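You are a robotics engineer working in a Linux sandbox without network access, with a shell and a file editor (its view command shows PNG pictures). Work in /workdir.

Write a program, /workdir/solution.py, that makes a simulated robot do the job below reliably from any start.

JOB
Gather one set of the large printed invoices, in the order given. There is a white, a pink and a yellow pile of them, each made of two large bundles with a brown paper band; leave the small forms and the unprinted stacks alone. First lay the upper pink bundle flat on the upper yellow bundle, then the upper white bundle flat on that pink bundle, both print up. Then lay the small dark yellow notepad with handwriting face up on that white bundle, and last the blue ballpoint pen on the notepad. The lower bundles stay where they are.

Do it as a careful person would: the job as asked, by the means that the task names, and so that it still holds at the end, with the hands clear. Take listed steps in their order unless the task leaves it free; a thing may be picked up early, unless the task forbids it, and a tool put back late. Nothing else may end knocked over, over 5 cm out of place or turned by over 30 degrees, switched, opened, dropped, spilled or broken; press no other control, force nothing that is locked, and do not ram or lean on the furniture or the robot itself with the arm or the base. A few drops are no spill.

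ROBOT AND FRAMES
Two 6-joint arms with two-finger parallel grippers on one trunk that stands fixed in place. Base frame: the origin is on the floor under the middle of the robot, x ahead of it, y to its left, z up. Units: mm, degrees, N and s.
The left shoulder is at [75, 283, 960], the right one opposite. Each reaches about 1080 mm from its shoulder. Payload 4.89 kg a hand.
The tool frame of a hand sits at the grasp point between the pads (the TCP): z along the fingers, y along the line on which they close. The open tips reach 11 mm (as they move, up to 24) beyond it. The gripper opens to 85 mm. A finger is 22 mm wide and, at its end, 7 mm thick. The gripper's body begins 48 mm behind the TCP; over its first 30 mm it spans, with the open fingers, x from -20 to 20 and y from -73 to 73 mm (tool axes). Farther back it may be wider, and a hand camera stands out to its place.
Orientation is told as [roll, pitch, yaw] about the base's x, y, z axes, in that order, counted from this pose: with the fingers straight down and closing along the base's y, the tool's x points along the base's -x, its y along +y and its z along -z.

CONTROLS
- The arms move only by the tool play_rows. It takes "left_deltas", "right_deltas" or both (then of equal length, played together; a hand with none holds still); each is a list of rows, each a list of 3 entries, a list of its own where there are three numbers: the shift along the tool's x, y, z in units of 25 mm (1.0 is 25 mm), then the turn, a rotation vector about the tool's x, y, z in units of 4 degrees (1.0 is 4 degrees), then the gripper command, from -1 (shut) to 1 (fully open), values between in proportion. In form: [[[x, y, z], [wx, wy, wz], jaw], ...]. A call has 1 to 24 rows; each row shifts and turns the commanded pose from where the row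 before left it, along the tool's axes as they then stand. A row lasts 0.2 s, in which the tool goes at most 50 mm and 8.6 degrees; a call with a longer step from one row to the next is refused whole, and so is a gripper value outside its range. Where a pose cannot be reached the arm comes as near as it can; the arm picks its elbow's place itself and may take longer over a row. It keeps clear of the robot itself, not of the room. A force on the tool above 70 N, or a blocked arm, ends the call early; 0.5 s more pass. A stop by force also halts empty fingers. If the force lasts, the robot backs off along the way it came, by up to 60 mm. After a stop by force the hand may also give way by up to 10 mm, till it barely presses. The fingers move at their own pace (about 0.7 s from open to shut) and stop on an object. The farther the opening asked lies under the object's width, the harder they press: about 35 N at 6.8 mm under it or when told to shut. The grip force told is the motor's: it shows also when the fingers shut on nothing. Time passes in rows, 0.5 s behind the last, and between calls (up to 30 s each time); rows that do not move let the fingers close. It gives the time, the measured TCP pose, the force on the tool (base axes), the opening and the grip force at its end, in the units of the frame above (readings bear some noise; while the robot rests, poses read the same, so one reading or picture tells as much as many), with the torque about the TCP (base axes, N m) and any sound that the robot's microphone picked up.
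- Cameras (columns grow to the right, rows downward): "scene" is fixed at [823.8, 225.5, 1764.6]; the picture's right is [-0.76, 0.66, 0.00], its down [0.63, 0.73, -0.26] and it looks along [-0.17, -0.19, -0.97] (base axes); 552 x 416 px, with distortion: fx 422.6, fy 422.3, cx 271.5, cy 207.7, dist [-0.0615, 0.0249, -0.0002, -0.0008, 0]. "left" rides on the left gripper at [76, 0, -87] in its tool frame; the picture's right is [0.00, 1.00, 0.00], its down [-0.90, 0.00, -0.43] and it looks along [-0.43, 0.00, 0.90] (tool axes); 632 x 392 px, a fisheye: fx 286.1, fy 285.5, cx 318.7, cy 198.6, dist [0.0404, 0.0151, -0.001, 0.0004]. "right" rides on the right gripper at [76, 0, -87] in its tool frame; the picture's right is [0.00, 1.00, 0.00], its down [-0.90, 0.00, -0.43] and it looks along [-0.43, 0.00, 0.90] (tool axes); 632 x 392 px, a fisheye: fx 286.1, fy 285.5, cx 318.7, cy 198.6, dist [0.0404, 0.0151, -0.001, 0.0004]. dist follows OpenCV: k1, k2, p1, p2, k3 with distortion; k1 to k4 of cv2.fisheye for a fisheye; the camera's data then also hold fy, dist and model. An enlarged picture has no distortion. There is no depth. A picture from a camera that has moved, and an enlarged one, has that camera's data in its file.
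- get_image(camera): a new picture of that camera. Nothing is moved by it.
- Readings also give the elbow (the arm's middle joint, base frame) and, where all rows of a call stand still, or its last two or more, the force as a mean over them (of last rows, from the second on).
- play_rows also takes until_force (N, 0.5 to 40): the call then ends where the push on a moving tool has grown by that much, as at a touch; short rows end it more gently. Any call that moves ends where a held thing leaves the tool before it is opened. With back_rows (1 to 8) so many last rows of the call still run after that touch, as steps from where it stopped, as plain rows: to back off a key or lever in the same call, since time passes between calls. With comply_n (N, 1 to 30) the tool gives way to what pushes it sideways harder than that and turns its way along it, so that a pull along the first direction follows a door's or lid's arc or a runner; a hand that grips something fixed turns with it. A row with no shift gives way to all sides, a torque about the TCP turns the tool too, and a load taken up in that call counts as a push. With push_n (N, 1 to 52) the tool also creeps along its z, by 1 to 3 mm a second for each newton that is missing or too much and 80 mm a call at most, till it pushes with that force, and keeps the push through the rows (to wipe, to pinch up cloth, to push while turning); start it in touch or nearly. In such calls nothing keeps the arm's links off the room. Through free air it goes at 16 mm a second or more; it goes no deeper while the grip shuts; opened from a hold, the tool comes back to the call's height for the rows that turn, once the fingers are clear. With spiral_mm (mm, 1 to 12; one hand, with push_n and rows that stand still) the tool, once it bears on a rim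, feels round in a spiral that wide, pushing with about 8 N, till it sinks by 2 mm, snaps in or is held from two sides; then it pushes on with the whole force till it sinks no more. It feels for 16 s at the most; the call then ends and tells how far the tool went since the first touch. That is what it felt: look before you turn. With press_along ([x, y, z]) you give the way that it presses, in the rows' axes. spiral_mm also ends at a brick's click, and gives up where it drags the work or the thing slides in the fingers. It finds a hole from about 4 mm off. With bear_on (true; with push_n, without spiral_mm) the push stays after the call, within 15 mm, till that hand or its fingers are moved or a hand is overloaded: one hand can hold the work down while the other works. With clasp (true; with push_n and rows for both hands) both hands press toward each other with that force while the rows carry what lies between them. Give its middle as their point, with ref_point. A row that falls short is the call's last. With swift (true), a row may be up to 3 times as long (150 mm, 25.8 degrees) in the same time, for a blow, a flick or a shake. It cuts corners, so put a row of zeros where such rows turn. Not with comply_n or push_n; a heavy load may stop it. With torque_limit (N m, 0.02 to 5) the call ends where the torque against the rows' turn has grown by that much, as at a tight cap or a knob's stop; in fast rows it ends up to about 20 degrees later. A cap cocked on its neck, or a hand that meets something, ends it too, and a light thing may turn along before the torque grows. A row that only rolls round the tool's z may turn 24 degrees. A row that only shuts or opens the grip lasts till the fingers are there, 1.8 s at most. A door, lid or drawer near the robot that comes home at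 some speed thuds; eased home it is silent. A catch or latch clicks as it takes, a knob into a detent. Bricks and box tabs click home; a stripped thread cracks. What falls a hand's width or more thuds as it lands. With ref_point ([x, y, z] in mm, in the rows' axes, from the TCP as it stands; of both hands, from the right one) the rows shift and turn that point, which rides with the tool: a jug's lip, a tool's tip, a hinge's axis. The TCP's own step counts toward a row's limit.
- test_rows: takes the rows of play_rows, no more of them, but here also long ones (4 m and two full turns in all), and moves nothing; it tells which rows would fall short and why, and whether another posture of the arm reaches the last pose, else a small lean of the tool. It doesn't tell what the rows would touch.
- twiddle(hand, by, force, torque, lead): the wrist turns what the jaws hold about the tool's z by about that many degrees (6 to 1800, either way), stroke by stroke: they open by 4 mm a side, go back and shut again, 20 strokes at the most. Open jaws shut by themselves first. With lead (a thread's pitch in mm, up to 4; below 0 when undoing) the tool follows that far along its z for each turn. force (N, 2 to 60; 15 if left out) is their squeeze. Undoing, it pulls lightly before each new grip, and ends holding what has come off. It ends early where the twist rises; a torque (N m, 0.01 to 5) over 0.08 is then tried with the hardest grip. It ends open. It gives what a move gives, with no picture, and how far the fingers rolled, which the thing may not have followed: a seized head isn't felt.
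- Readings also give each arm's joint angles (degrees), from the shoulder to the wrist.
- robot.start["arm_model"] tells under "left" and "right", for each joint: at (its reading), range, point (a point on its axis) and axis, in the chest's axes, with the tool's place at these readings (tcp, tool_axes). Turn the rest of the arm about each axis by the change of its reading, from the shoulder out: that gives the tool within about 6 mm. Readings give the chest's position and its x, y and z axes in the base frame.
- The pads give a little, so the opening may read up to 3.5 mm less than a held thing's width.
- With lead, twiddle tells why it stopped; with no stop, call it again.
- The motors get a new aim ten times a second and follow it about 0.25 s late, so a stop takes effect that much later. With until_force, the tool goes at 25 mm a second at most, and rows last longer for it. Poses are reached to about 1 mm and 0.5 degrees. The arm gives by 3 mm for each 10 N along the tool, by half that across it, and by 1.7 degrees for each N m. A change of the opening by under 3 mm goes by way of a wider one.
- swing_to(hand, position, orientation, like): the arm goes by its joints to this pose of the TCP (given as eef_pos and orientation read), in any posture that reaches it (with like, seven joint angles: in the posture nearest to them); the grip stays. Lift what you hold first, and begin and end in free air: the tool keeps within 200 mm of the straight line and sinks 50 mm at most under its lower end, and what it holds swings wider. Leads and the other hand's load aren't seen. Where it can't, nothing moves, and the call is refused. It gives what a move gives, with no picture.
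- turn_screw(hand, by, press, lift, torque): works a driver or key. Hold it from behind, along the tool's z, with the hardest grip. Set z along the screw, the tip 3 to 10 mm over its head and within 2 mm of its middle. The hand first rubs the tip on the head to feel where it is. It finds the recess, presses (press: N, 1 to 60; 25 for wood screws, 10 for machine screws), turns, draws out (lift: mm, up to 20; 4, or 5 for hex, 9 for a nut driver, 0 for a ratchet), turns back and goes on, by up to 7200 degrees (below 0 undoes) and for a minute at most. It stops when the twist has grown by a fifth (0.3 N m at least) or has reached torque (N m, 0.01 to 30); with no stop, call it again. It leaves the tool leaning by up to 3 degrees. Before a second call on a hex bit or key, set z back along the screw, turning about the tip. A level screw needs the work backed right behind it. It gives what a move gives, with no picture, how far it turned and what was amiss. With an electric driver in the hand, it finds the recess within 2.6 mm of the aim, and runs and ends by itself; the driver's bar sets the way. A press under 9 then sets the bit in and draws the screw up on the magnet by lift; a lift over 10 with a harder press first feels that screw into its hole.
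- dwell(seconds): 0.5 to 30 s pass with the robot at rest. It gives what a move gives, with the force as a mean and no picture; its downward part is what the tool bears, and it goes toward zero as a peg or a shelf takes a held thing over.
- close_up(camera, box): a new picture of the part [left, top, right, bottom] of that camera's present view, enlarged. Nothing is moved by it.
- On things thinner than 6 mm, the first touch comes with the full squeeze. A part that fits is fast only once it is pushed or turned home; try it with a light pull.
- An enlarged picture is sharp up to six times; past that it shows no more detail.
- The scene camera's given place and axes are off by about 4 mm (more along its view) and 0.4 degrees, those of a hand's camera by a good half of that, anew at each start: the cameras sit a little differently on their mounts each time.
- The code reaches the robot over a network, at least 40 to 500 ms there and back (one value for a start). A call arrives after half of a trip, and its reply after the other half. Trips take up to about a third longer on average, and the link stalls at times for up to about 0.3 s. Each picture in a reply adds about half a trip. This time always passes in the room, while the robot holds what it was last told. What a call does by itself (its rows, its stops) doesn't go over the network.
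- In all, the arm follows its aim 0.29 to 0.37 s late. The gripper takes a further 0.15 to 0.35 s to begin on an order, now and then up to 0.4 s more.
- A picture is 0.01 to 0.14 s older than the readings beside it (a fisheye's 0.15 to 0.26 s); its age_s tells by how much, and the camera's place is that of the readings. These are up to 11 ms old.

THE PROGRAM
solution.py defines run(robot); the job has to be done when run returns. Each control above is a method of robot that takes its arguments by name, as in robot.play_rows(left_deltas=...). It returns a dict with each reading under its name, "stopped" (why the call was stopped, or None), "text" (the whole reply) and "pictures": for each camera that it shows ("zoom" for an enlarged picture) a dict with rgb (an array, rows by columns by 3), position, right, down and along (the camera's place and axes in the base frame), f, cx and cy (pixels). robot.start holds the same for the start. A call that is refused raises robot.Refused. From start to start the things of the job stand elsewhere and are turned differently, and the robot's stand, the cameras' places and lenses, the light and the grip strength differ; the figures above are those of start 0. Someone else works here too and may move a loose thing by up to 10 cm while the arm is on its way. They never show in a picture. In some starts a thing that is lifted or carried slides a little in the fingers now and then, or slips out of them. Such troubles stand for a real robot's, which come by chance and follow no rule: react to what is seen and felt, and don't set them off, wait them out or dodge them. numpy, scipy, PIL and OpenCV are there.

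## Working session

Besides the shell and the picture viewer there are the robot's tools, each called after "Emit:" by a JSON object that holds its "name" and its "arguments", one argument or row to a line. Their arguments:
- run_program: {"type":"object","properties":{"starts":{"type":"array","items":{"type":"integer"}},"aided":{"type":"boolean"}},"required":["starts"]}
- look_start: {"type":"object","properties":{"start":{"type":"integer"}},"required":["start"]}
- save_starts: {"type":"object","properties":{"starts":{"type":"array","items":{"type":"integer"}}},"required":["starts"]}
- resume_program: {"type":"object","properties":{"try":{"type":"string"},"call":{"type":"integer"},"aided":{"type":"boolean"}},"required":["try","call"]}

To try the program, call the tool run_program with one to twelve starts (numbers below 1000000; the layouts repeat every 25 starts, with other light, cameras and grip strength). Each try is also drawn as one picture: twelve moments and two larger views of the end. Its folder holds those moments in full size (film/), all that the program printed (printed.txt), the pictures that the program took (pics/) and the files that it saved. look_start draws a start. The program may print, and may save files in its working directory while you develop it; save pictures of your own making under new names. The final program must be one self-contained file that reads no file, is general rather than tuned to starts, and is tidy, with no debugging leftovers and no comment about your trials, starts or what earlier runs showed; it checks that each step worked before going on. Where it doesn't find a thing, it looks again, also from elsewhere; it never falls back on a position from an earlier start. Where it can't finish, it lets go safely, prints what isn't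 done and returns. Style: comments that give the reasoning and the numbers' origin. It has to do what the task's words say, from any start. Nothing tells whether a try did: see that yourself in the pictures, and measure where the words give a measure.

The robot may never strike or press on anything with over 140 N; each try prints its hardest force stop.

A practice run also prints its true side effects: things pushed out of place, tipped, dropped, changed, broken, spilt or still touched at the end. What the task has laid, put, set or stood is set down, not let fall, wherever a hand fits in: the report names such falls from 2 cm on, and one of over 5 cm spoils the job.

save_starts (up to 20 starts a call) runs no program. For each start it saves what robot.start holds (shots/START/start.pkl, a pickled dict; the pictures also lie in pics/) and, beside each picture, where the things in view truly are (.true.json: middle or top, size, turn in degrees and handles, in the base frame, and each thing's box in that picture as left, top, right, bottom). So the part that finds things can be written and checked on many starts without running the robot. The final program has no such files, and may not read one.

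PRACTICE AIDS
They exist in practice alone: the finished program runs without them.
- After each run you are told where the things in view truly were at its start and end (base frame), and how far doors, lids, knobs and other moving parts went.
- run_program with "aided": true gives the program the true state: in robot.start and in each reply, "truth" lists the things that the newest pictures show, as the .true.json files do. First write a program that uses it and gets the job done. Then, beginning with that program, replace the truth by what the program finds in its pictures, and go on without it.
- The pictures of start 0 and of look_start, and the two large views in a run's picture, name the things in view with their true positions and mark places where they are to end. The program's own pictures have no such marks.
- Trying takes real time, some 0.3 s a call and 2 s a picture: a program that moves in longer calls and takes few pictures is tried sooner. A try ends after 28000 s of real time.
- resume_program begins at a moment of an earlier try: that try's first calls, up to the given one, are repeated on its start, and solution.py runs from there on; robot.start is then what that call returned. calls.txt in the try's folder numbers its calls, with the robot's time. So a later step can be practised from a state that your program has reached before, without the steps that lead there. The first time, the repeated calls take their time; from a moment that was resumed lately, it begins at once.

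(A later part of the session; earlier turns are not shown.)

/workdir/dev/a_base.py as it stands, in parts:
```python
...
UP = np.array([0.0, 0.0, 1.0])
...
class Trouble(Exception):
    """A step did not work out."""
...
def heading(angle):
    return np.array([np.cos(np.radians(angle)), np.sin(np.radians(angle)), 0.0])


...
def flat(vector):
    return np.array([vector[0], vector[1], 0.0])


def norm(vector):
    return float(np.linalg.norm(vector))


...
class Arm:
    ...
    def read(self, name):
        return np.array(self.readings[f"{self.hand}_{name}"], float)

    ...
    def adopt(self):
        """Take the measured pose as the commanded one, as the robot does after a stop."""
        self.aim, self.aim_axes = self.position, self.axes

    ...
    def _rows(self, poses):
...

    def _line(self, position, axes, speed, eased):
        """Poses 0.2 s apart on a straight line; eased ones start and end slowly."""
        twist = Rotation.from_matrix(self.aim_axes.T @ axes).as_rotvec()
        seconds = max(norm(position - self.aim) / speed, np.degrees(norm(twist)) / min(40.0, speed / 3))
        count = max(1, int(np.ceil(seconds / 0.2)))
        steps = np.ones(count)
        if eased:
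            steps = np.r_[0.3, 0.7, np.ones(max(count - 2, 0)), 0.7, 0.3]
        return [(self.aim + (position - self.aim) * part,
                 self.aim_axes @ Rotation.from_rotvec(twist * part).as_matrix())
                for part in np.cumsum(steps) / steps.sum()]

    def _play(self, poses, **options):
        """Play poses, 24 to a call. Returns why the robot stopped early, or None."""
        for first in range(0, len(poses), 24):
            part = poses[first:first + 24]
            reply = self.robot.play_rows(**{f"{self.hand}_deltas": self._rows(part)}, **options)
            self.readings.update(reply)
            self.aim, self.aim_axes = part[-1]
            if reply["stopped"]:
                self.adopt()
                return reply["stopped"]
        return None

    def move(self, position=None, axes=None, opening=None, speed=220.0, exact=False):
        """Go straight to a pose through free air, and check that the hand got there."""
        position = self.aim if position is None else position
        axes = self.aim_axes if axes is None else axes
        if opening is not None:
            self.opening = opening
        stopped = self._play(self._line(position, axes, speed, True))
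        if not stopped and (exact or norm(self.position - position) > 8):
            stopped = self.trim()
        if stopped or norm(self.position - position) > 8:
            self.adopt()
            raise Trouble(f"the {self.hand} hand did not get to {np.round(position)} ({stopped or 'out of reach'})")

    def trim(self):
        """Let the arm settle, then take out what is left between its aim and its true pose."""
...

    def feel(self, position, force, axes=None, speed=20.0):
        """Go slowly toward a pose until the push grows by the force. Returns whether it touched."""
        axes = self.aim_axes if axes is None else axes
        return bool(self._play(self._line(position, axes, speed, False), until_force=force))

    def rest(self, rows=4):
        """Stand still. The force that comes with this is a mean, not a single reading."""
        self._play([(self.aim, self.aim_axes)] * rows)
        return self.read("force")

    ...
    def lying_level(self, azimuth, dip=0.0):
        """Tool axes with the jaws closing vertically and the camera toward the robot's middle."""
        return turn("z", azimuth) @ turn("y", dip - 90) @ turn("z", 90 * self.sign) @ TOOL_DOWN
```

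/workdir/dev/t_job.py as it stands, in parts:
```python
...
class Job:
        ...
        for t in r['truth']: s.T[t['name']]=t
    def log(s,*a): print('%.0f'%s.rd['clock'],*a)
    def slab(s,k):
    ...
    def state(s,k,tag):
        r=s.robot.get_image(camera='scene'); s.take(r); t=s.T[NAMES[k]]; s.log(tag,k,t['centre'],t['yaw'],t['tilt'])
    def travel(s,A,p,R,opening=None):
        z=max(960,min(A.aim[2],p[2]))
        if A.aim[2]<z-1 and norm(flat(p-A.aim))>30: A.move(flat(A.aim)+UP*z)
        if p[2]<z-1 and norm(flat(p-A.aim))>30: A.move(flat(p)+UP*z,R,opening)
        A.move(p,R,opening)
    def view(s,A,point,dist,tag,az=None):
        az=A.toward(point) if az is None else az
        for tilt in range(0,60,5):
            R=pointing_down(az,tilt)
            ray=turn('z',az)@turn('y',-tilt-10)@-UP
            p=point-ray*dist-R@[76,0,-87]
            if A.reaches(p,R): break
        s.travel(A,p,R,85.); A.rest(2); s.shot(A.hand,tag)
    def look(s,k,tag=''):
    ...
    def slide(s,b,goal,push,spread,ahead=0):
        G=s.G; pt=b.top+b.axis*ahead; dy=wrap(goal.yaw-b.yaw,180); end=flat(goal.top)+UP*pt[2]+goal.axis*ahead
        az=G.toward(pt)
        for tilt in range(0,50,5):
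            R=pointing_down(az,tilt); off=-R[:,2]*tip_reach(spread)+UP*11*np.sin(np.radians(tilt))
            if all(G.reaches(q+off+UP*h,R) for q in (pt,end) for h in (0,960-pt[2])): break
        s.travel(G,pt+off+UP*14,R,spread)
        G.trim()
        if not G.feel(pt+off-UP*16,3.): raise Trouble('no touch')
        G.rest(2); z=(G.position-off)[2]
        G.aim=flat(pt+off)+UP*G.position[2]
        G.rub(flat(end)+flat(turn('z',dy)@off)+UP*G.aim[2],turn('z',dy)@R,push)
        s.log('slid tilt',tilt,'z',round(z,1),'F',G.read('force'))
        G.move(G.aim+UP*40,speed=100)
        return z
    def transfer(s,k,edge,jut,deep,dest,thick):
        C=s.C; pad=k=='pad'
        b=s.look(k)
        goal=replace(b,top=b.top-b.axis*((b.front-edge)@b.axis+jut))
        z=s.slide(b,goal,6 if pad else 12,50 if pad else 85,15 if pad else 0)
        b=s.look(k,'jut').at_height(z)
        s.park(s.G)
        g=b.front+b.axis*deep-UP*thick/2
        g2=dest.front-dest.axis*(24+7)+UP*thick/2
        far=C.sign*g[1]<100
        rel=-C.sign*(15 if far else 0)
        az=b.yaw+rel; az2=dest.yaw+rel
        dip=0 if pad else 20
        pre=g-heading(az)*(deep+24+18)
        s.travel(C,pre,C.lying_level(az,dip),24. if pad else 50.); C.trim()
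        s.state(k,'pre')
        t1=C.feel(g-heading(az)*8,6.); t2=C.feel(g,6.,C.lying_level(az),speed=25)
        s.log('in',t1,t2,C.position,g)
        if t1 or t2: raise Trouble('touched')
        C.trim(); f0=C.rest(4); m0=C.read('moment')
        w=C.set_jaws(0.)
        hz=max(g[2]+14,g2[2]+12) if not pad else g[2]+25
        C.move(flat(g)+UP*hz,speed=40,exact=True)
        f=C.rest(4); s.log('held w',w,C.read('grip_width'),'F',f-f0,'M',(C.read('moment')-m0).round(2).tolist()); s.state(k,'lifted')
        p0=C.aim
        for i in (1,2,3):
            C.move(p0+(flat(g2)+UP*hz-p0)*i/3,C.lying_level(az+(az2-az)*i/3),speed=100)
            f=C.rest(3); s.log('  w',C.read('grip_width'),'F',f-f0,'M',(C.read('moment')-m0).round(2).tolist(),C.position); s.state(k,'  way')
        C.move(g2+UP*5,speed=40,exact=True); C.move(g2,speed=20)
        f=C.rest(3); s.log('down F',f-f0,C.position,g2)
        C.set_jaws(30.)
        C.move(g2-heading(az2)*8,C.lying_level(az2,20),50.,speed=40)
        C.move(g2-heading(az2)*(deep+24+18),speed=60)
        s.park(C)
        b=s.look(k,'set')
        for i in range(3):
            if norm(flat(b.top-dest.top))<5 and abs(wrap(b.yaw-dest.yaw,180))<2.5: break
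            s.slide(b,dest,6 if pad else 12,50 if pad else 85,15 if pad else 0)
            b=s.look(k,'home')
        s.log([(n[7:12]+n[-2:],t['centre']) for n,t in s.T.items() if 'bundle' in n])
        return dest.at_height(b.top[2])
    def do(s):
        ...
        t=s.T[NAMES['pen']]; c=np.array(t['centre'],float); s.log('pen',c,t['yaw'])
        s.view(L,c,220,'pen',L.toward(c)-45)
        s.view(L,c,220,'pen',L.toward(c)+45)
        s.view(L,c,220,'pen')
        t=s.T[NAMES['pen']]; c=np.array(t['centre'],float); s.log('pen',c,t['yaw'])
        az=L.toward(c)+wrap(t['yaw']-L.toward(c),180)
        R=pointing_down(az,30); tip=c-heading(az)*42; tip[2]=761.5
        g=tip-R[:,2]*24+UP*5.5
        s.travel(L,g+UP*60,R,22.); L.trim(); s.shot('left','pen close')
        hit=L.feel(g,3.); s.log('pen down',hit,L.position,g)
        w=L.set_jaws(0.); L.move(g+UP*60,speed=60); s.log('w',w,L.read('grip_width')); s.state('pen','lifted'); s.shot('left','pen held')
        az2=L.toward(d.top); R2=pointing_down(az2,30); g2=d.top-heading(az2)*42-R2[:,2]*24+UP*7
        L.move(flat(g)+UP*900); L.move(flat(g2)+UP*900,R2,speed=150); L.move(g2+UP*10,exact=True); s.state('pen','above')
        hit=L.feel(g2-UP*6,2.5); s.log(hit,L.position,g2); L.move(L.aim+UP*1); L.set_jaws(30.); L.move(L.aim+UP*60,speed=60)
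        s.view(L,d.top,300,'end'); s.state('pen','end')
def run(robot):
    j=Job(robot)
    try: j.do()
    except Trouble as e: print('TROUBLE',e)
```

Emit:
{"name": "run_program", "arguments": {
  "starts": [2],
  "aided": true
}}

```text
start 2: the program ran to its end; ended at 197 s after 125 calls; force stops 0; side effects: none; picture: runs/007_start2/film.png
truly, at the start (base frame, mm): banded pink invoice bundle 01257 middle [646.0, -37.0, 777.0], turned -89.0 degrees; banded yellow invoice bundle 01257 middle [638.0, -313.0, 777.0], turned -96.0 degrees; banded white invoice bundle 01257 middle [652.0, 191.0, 778.0], turned -90.0 degrees; yellow notepad middle [875.0, 1.0, 842.0], turned -90.0 degrees; blue ballpoint pen middle [879.0, 136.0, 766.0], turned 1.0 degrees; banded yellow invoice bundle 01401 middle [639.0, -312.0, 766.0], turned -96.0 degrees; banded white invoice bundle 01401 middle [650.0, 190.0, 766.0], turned -90.0 degrees; banded pink invoice bundle 01401 middle [647.0, -36.0, 766.0], turned -89.0 degrees; gathered invoice stack middle [655.0, -568.0, 784.0], turned -96.0 degrees; face-down pink sheet 01248 middle [662.0, -574.0, 793.0], its own corners [[513.0, -668.0, 793.0], [533.0, -453.0, 793.0], [811.0, -480.0, 793.0], [790.0, -695.0, 793.0]], 100% lying open; gathered invoice stack middle [648.0, -562.0, 768.0], turned -97.0 degrees; face-down yellow sheet 01249 middle [666.0, -597.0, 794.0], its own corners [[506.0, -671.0, 794.0], [554.0, -461.0, 793.0], [826.0, -523.0, 793.0], [777.0, -734.0, 792.0]], 100% lying open; face-down pink sheet 01249 middle [653.0, -603.0, 794.0], its own corners [[493.0, -677.0, 794.0], [541.0, -467.0, 794.0], [813.0, -529.0, 794.0], [764.0, -740.0, 792.0]], 100% lying open; grey card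 box lid middle [948.0, -144.0, 809.0], turned -91.0 degrees; grey card box middle [948.0, -144.0, 786.0], turned -91.0 degrees; face-down white sheet 01249 middle [668.0, -630.0, 793.0], its own corners [[513.0, -715.0, 793.0], [547.0, -502.0, 793.0], [823.0, -545.0, 793.0], [789.0, -759.0, 791.0]], 100% lying open
truly, at the end (base frame, mm): banded pink invoice bundle 01257 middle [637.0, -312.0, 788.0], turned -96.0 degrees; banded yellow invoice bundle 01257 middle [638.0, -313.0, 777.0], turned -96.0 degrees; banded white invoice bundle 01257 middle [577.0, -308.0, 800.0], turned -97.0 degrees; yellow notepad middle [875.0, 1.0, 842.0], turned -90.0 degrees; blue ballpoint pen middle [879.0, 136.0, 766.0], turned 1.0 degrees; banded yellow invoice bundle 01401 middle [639.0, -312.0, 766.0], turned -96.0 degrees; banded pink invoice bundle 01401 middle [647.0, -36.0, 766.0], turned -89.0 degrees; gathered invoice stack middle [648.0, -562.0, 768.0], turned -97.0 degrees; gathered invoice stack middle [655.0, -568.0, 784.0], turned -96.0 degrees; face-down pink sheet 01248 middle [662.0, -574.0, 793.0], its own corners [[513.0, -668.0, 793.0], [533.0, -453.0, 793.0], [811.0, -480.0, 793.0], [790.0, -695.0, 793.0]], 100% lying open; face-down pink sheet 01249 middle [653.0, -603.0, 794.0], its own corners [[493.0, -677.0, 794.0], [541.0, -467.0, 794.0], [813.0, -529.0, 794.0], [764.0, -740.0, 792.0]], 100% lying open; face-down yellow sheet 01249 middle [666.0, -597.0, 794.0], its own corners [[506.0, -671.0, 794.0], [554.0, -461.0, 793.0], [826.0, -523.0, 793.0], [777.0, -734.0, 792.0]], 100% lying open; face-down white sheet 01249 middle [668.0, -630.0, 793.0], its own corners [[513.0, -715.0, 793.0], [547.0, -502.0, 793.0], [823.0, -545.0, 793.0], [789.0, -759.0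, 791.0]], 100% lying open; face-down white sheet 01250 middle [670.0, -668.0, 794.0], its own corners [[508.0, -739.0, 793.0], [561.0, -530.0, 794.0], [831.0, -597.0, 793.0], [779.0, -807.0, 789.0]], 100% lying open; face-down yellow sheet 01250 middle [670.0, -669.0, 794.0], its own corners [[509.0, -740.0, 793.0], [561.0, -531.0, 795.0], [832.0, -598.0, 794.0], [780.0, -808.0, 790.0]], 100% lying open; topmost face-down pink sheet 01250 middle [671.0, -670.0, 794.0], its own corners [[509.0, -741.0, 793.0], [562.0, -532.0, 795.0], [832.0, -599.0, 794.0], [780.0, -809.0, 790.0]], 100% lying open
8 left [-13.6  -1.7   0.   96.7 -41.  -80.2 -99.9]
11 look yellow [ 638.  -313.   782.5] -6.0 0
14 look pink [646.  -37.  782.5] 1.0 0
26 slid tilt 0 z 783.5 F [ 5.5 -0.5 10.9]
35 look pink [571.  -38.  782.5] 2.0 0
45 pre pink [571.0, -38.0, 777.0] -88.0 0
52 in False False [465.  -42.8 778.5] [465.6 -41.7 777.7]
64 held w 10.8 10.8 F [ 0.3  0.5 -5.1] M [-0.03, 0.54, -0.04]
64 lifted pink [570.0, -39.0, 799.0] -88.0 1
68   w 10.8 F [ 1.3 -0.3  0.6] M [0.0, 0.53, 0.0] [ 465.6 -126.3  800.1]
68   way pink [570.0, -127.0, 798.0] -91.0 1
71   w 10.8 F [ 0.3 -0.2 -0.7] M [0.03, 0.55, 0.0] [ 466.9 -210.   800. ]
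71   way pink [571.0, -216.0, 798.0] -93.0 1
75   w 10.8 F [ 0.8  0.1 -4.5] M [0.05, 0.53, -0.02] [ 466.6 -294.   802. ]
75   way pink [571.0, -304.0, 801.0] -96.0 1
82 down F [ 0.8  0.9 -3.3] [ 468.2 -295.3  788.3] [ 468.4 -295.2  788.2]
98 look pink [ 572.  -307.   793.5] -6.0 0
110 slid tilt 0 z 794.6 F [-5.5 -0.4 11.9]
116 look pink [ 637.  -312.   793.5] -6.0 0
116 [('pink 57', [637.0, -312.0, 788.0]), ('yello57', [638.0, -313.0, 777.0]), ('white57', [652.0, 191.0, 778.0]), ('yello01', [639.0, -312.0, 766.0]), ('white01', [650.0, 190.0, 766.0]), ('pink 01', [647.0, -36.0, 766.0])]
120 look white [652. 191. 784.] 0.0 0
134 slid tilt 0 z 783.9 F [ 6.8 -0.5 11.9]
142 look white [579. 191. 784.] 0.0 0
152 pre white [579.0, 191.0, 778.0] -90.0 0
159 in False False [472.4 189.5 778. ] [473.5 191.  778.1]
171 held w 11.6 11.6 F [ 1.4  0.1 -4.8] M [-0.02, 0.54, -0.01]
171 lifted white [579.0, 192.0, 810.0] -90.0 1
175   w 11.6 F [ 0.2  0.5 -4.5] M [0.03, 0.54, 0.01] [472.5  27.2 813.1]
175   way white [578.0, 24.0, 812.0] -92.0 0
179   w 11.6 F [ 0.8 -0.1 -4.2] M [0.02, 0.55, 0.02] [ 471.2 -133.4  814.4]
179   way white [576.0, -140.0, 814.0] -94.0 0
184   w 11.6 F [ 0.3  0.5 -5.7] M [0.07, 0.59, 0.01] [ 468.3 -293.8  813. ]
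184   way white [577.0, -306.0, 813.0] -97.0 0
190 down F [ 0.3 -0.3 -2.9] [ 468.3 -295.7  799.9] [ 468.4 -295.2  799.2]
TROUBLE the left hand did not get to [ 393. -287.  799.] (out of reach)
```

```bash
cd /workdir/dev; python3 - <<'E'
s=open('t_job.py').read()
a=s.index("        far=C.sign*g[1]<100"); b=s.index("        s.log('in',t1")
s=s[:a]+'''        hz=max(g[2]+14,g2[2]+12) if not pad else g[2]+25
        def way(g,yaw,rel,deep,dips):
            az=yaw+rel; back=heading(az)/np.cos(np.radians(rel))
            return [(g-back*(deep+22),C.lying_level(az,dips[0])),(g-back*8,C.lying_level(az,dips[1])),(g,C.lying_level(az))]
        for rel in -C.sign*np.array([15,0,25,-10]):
            win=way(g,b.yaw,rel,deep,(0,0) if pad else (28,20)); wout=way(g2,dest.yaw,rel,deep,(28,20))[::-1]
            poses=[(flat(win[0][0])+UP*960,win[0][1])]+win+[(flat(g)+UP*hz,win[2][1]),(flat(g2)+UP*hz,wout[0][1])]+wout+[(flat(wout[2][0])+UP*960,wout[2][1])]
            txt=s.robot.test_rows(**{C.hand+'_deltas':C._rows(poses)})['text']; s.log('rel',rel,txt[:150])
            if 'fall short' not in txt: break
        else: raise Trouble('no way')
        az=b.yaw+rel; az2=dest.yaw+rel
        s.travel(C,*win[0],24. if pad else 50.); C.trim()
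        s.state(k,'pre')
        t1=C.feel(win[1][0],6.,win[1][1],speed=25); t2=C.feel(g,6.,win[2][1],speed=25)
'''+s[b:]
s=s.replace('''        hz=max(g[2]+14,g2[2]+12) if not pad else g[2]+25
        C.move(flat(g)+UP*hz,speed=40''','''        C.move(flat(g)+UP*hz,speed=40''')
s=s.replace('''        C.move(g2-heading(az2)*8,C.lying_level(az2,20),50.,speed=40)
        C.move(g2-heading(az2)*(deep+24+18),speed=60)
''','''        C.move(*wout[1],50.,speed=40)
        C.move(*wout[2],speed=60)
''')
s=s.replace("        p0=C.aim\n","        if pad:\n            hz=max(hz,g2[2]+65); C.move(flat(g)+UP*hz,speed=40)\n        p0=C.aim\n")
s=s.replace("s.state(k,'  way')","s.state(k,'  way'); s.log(C.rest(5)-f0)")
open('t_job.py','w').write(s)
E
cat a_base.py t_job.py > ../solution.py
```

```text
(no output)
```

Emit:
{"name": "run_program", "arguments": {
  "starts": [6],
  "aided": true
}}

```text
start 6: the program ran to its end; ended at 336 s after 170 calls; force stops 0; side effects: notepad tipped; notepad is still touched; picture: runs/008_start6/film.png
truly, at the start (base frame, mm): banded pink invoice bundle 01257 middle [646.0, 63.0, 777.0], turned -89.0 degrees; banded yellow invoice bundle 01257 middle [638.0, -213.0, 777.0], turned -96.0 degrees; banded white invoice bundle 01257 middle [652.0, 291.0, 778.0], turned -90.0 degrees; yellow notepad middle [875.0, 101.0, 842.0], turned -90.0 degrees; blue ballpoint pen middle [823.0, 212.0, 766.0], turned -106.0 degrees; banded yellow invoice bundle 01401 middle [639.0, -212.0, 766.0], turned -96.0 degrees; banded white invoice bundle 01401 middle [650.0, 290.0, 766.0], turned -90.0 degrees; banded pink invoice bundle 01401 middle [648.0, 64.0, 766.0], turned -89.0 degrees; small clear cup middle [872.0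, 312.0, 778.0], turned -90.0 degrees; gathered invoice stack middle [655.0, -468.0, 784.0], turned -96.0 degrees; face-down pink sheet 01248 middle [662.0, -474.0, 793.0], its own corners [[513.0, -568.0, 793.0], [533.0, -353.0, 793.0], [811.0, -380.0, 793.0], [790.0, -595.0, 793.0]], 100% lying open; gathered invoice stack middle [648.0, -462.0, 768.0], turned -97.0 degrees; face-down yellow sheet 01249 middle [666.0, -497.0, 794.0], its own corners [[506.0, -571.0, 794.0], [554.0, -361.0, 793.0], [826.0, -423.0, 793.0], [777.0, -634.0, 792.0]], 100% lying open; face-down pink sheet 01249 middle [653.0, -503.0, 794.0], its own corners [[493.0, -577.0, 794.0], [541.0, -367.0, 794.0], [813.0, -429.0, 794.0], [764.0, -640.0, 792.0]], 100% lying open; green rag middle [956.0, 480.0, 776.0], its own corners [[857.0, 619.0, 763.0], [865.0, 346.0, 761.0], [1063.0, 366.0, 761.0], [1056.0, 609.0, 761.0]], 56% lying open; grey rag middle [982.0, 431.0, 762.0], its own corners [[900.0, 488.0, 761.0], [919.0, 353.0, 761.0], [1069.0, 375.0, 762.0], [1041.0, 511.0, 761.0]], 92% lying open
truly, at the end (base frame, mm): banded pink invoice bundle 01257 middle [635.0, -215.0, 788.0], turned -97.0 degrees; banded yellow invoice bundle 01257 middle [639.0, -213.0, 777.0], turned -95.0 degrees; banded white invoice bundle 01257 middle [636.0, -215.0, 800.0], turned -96.0 degrees; yellow notepad middle [821.0, 107.0, 815.0], turned -89.0 degrees; blue ballpoint pen middle [823.0, 212.0, 766.0], turned -106.0 degrees; white paper stack middle [949.0, 46.0, 825.0], turned -89.0 degrees; blank yellow paper stack middle [956.0, 50.0, 836.0], turned -89.0 degrees; taped paper box middle [956.0, 109.0, 789.0], turned -92.0 degrees; banded pink invoice bundle 01401 middle [647.0, 64.0, 766.0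], turned -89.0 degrees; grey card box lid middle [948.0, -44.0, 809.0], turned -91.0 degrees; grey card box middle [948.0, -44.0, 786.0], turned -91.0 degrees; small clear cup middle [872.0, 312.0, 778.0], turned -90.0 degrees; banded white invoice bundle 01401 middle [650.0, 290.0, 766.0], turned -90.0 degrees; job card pad middle [1066.0, 292.0, 761.0], turned -56.0 degrees; rubber band ball middle [1152.0, 137.0, 789.0], turned -90.0 degrees; rubber band ball middle [1153.0, 70.0, 790.0], turned -90.0 degrees
77.0] -89.0 0
67 in False False [467.8  59.1 779.3] [466.5  60.2 777.8]
81 held w 10.7 10.9 F [-1.2  0.8 -5.3] M [-0.01, 0.54, 0.01]
81 lifted pink [572.0, 63.0, 799.0] -88.0 1
86   w 10.9 F [-1.3  1.  -4.6] M [0.01, 0.51, 0.01] [467.7 -24.  799.9]
86   way pink [573.0, -26.0, 800.0] -91.0 0
89 [-0.8  0.6 -4.5]
93   w 10.9 F [-0.6  1.2 -5.2] M [0.03, 0.54, 0.0] [ 467.  -109.7  799.5]
93   way pink [572.0, -116.0, 799.0] -93.0 1
96 [ 0.   1.  -4.7]
100   w 10.9 F [-0.9  0.8 -5.2] M [0.02, 0.52, 0.01] [ 467.7 -194.7  798.9]
100   way pink [573.0, -205.0, 799.0] -95.0 0
102 [-0.9  1.5 -4. ]
111 down F [-0.7  1.1 -4.1] [ 468.  -195.3  789.5] [ 468.4 -195.2  788.2]
129 look pink [ 573.  -206.   793.5] -5.0 0
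145 slid tilt 0 z 794.6 F [-5.4  1.6 11.8]
153 look pink [ 635.  -214.   793.5] -7.0 0
153 [('pink 57', [635.0, -214.0, 788.0]), ('yello57', [638.0, -213.0, 777.0]), ('white57', [652.0, 291.0, 778.0]), ('yello01', [639.0, -212.0, 766.0]), ('white01', [650.0, 290.0, 766.0]), ('pink 01', [647.0, 64.0, 766.0])]
159 look white [652. 291. 784.] 0.0 0
174 slid tilt 0 z 784.5 F [ 2.2 -0.7 13.5]
182 look white [577. 291. 784.] 0.0 0
185 rel 15.0 every row is in reach
196 pre white [577.0, 291.0, 778.0] -90.0 0
203 in False False [471.4 290.8 777.5] [471.5 291.  778.7]
218 held w 11.6 11.6 F [-0.2  1.4 -4.8] M [0.03, 0.59, 0.0]
218 lifted white [577.0, 290.0, 811.0] -90.0 0
223   w 11.6 F [ 0.  -0.7 -4.7] M [0.01, 0.56, 0.02] [471.7 128.3 810.6]
223   way white [577.0, 123.0, 810.0] -92.0 0
226 [ 0.8  0.7 -5.6]
231   w 11.6 F [ 0.1  0.2 -4.7] M [0.07, 0.55, 0.0] [469.3 -32.  811.3]
231   way white [575.0, -41.0, 810.0] -94.0 1
234 [ 0.   0.5 -5.4]
239   w 11.6 F [ 0.6  0.1 -4.3] M [0.1, 0.56, -0.01] [ 467.1 -194.1  809.7]
239   way white [572.0, -206.0, 809.0] -96.0 1
241 [-0.4  0.6 -4.9]
250 down F [ 0.3  0.4 -3. ] [ 469.6 -194.5  799.9] [ 468.4 -195.2  799.2]
268 look white [ 574. -207.  806.] -6.0 0
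284 slid tilt 0 z 806.2 F [-5.2  1.9 12.6]
292 look white [ 636. -215.  806.] -6.0 0
292 [('pink 57', [635.0, -215.0, 788.0]), ('yello57', [639.0, -213.0, 777.0]), ('white57', [636.0, -215.0, 800.0]), ('yello01', [639.0, -212.0, 766.0]), ('white01', [650.0, 290.0, 766.0]), ('pink 01', [647.0, 64.0, 766.0])]
298 look pad [875. 101. 845.] 0.0 0
312 slid tilt 10 z 845.1 F [1.1 0.2 5.2]
318 look pad [861. 101. 845.] 0.0 0
322 rel 15.0 every row is in reach
331 pre pad [801.0, 101.0, 809.0] -88.0 39
336 in True False [809.1 100.6 841.1] [811.  101.  842.1]
TROUBLE touched
```

```bash
cd /workdir/runs/008_start6; tail -14 calls.txt; ls film; ls pics | tail -12; ls *.pkl | tail -3; python3 -c "
import cv2,numpy as np,glob
f=sorted(glob.glob('pics/*.png'))[-2:]+sorted(glob.glob('film/*.png'))[-2:]
print(f)
ims=[cv2.resize(cv2.imread(x),(632,420)) for x in f]
cv2.imwrite('/workdir/dev/v.png',np.vstack([np.hstack(ims[:2]),np.hstack(ims[2:])]))"
```

```text
157 312.1 s play_rows
158 314.0 s play_rows
159 316.4 s play_rows
160 317.8 s play_rows
161 318.3 s get_image
162 321.8 s play_rows
163 322.2 s test_rows
164 326.2 s play_rows
165 328.3 s play_rows
166 329.8 s play_rows
167 331.3 s play_rows
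168 331.8 s get_image
169 334.2 s play_rows
170 335.7 s play_rows
00_0s.png
01_25s.png
02_48s.png
03_67s.png
04_87s.png
05_100s.png
06_128s.png
07_163s.png
08_196s.png
09_232s.png
10_284s.png
11_336s.png
147_scene.json
147_scene.png
163_left.json
163_left.png
176_left.json
176_left.png
179_left.json
179_left.png
192_left.json
192_left.png
199_scene.json
199_scene.png
look10.pkl
look11.pkl
look12.pkl
['pics/192_left.png', 'pics/199_scene.png', 'film/10_284s.png', 'film/11_336s.png']
```

View /workdir/dev/v.png

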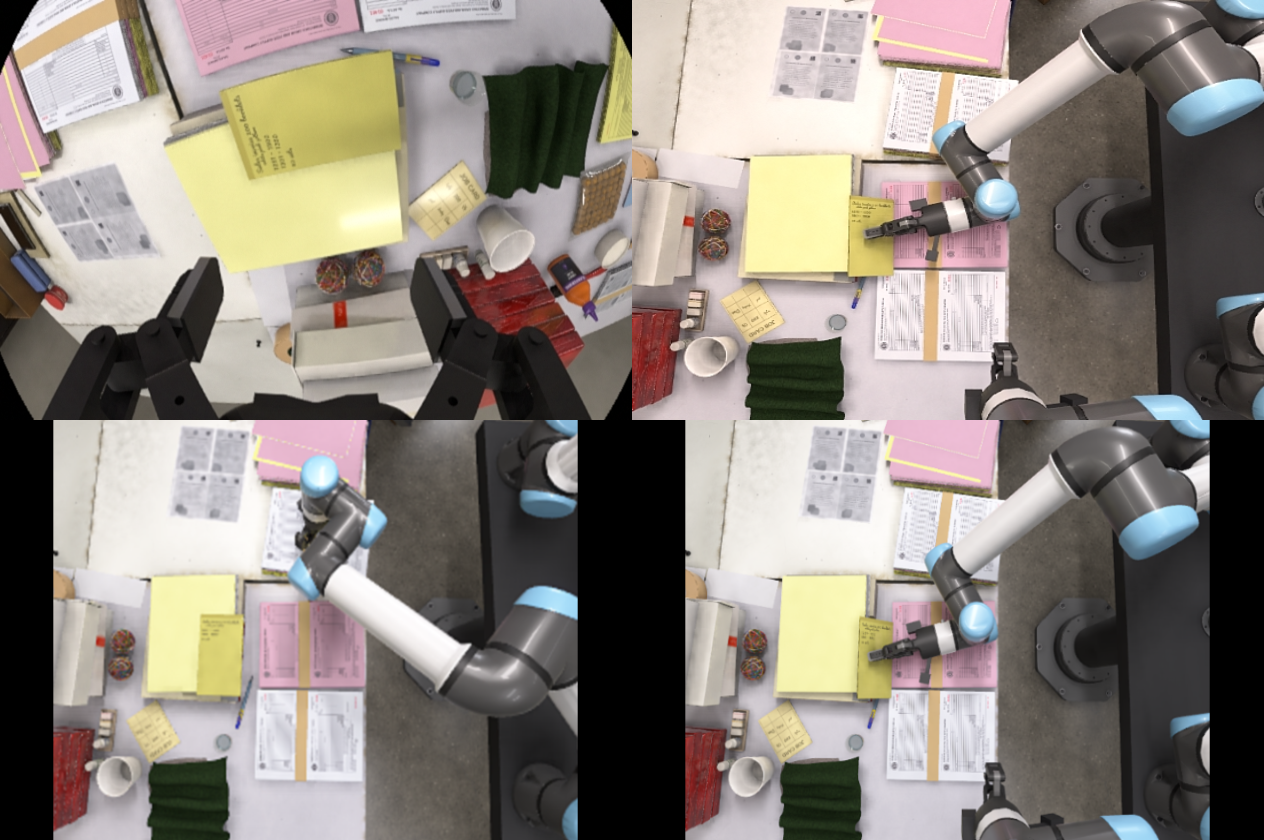

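```bash
cd /workdir/dev; python3 - <<'E'
s=open('a_base.py').read()
a=s.index("    def _line("); b=s.index("    def _play(")
s=s[:a]+'''    def _line(self, position, axes, speed, eased, start=None):
        """Poses 0.2 s apart on a straight line; eased ones start and end slowly."""
        origin, origin_axes = start or (self.aim, self.aim_axes)
        twist = Rotation.from_matrix(origin_axes.T @ axes).as_rotvec()
        seconds = max(norm(position - origin) / speed, np.degrees(norm(twist)) / min(40.0, speed / 2))
        count = max(1, int(np.ceil(seconds / 0.2)))
        steps = np.r_[0.5, np.ones(count - 1), 0.5] if eased else np.ones(count)
        return [(origin + (position - origin) * part,
                 origin_axes @ Rotation.from_rotvec(twist * part).as_matrix())
                for part in np.cumsum(steps) / steps.sum()]

'''+s[b:]
a=s.index("    def move("); b=s.index("    def feel(")
s=s[:a]+'''    def follow(self, poses, opening=None, speed=240.0, exact=False):
        """Go through free air by straight lines from pose to pose, and check the arrival."""
        if opening is not None:
            self.opening = opening
        path = [(self.aim, self.aim_axes)]
        for position, axes in poses:
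            path += self._line(position, axes, speed, True, path[-1])
        goal = path[-1]
        stopped = self._play(path[1:] + [goal] * 2)
        if not stopped and exact and norm(self.position - goal[0]) < 15:
            self.adopt()        # take out what is left between the aim and the true pose
            stopped = self._play([goal] * 2)
        if stopped or norm(self.position - goal[0]) > 8:
            self.adopt()
            raise Trouble(f"the {self.hand} hand did not get to {np.round(goal[0])} ({stopped or 'out of reach'})")

    def move(self, position, axes=None, **options):
        self.follow([(position, self.aim_axes if axes is None else axes)], **options)

'''+s[b:]
open('a_base.py','w').write(s)

s=open('t_job.py').read()
s=s.replace("def log(s,*a): print('%.0f'%s.rd['clock'],*a)","def log(s,*a): print('%.0f'%s.rd['clock'],*a,file=open('log.txt','a'))")
a=s.index("    def travel("); b=s.index("    def view(")
s=s[:a]+'''    def travel(s,A,p,R,opening=None,exact=False):
        z=max(930,min(A.aim[2],p[2])); w=[]
        if A.aim[2]<z-1 and norm(flat(p-A.aim))>30: w.append((flat(A.aim)+UP*z,A.aim_axes))
        if p[2]<z-1 and norm(flat(p-A.aim))>30: w.append((flat(p)+UP*z,R))
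        A.follow(w+[(p,R)],opening,exact=exact)
'''+s[b:]
s=s.replace("s.travel(A,p,R,85.); A.rest(2);","s.travel(A,p,R,85.);")
s=s.replace('''        s.travel(G,pt+off+UP*14,R,spread)
        G.trim()
''','''        s.travel(G,pt+off+UP*16,R,spread,True)
''')
s=s.replace("G.rest(2); z=","z=").replace("        G.move(G.aim+UP*40,speed=100)\n","")
s=s.replace("(g-back*(deep+22),","(g-back*(deep+(22 if dips[0] else 40)),")
s=s.replace("24. if pad else 50.); C.trim()","24. if pad else 50.,True)")
s=s.replace("C.trim(); f0=C.rest(4)","f0=C.rest(3)")
s=s.replace("f=C.rest(3); s.log('  w'","f=C.read('force'); s.log('  w'").replace("; s.log(C.rest(5)-f0)","")
s=s.replace("C.move(*wout[1],50.,speed=40)\n        C.move(*wout[2],speed=60)","C.follow(wout[1:],50.,speed=60)")
s=s.replace("s.travel(L,g+UP*60,R,22.); L.trim();","s.travel(L,g+UP*60,R,22.,True);")
s=s.replace("except Trouble as e: print('TROUBLE',e)","except Trouble as e: print('TROUBLE',e); j.log('TROUBLE',e)")
s=s.replace("s.log([(n[7:12]+n[-2:],t['centre']) for n,t in s.T.items() if 'bundle' in n])","s.log([(n[7:12]+n[-2:],t['centre']) for n,t in s.T.items() if 'yellow invoice' in n or 'pink invoice' in n])")
open('t_job.py','w').write(s)
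E
cat a_base.py t_job.py > ../solution.py
```

```text
(no output)
```

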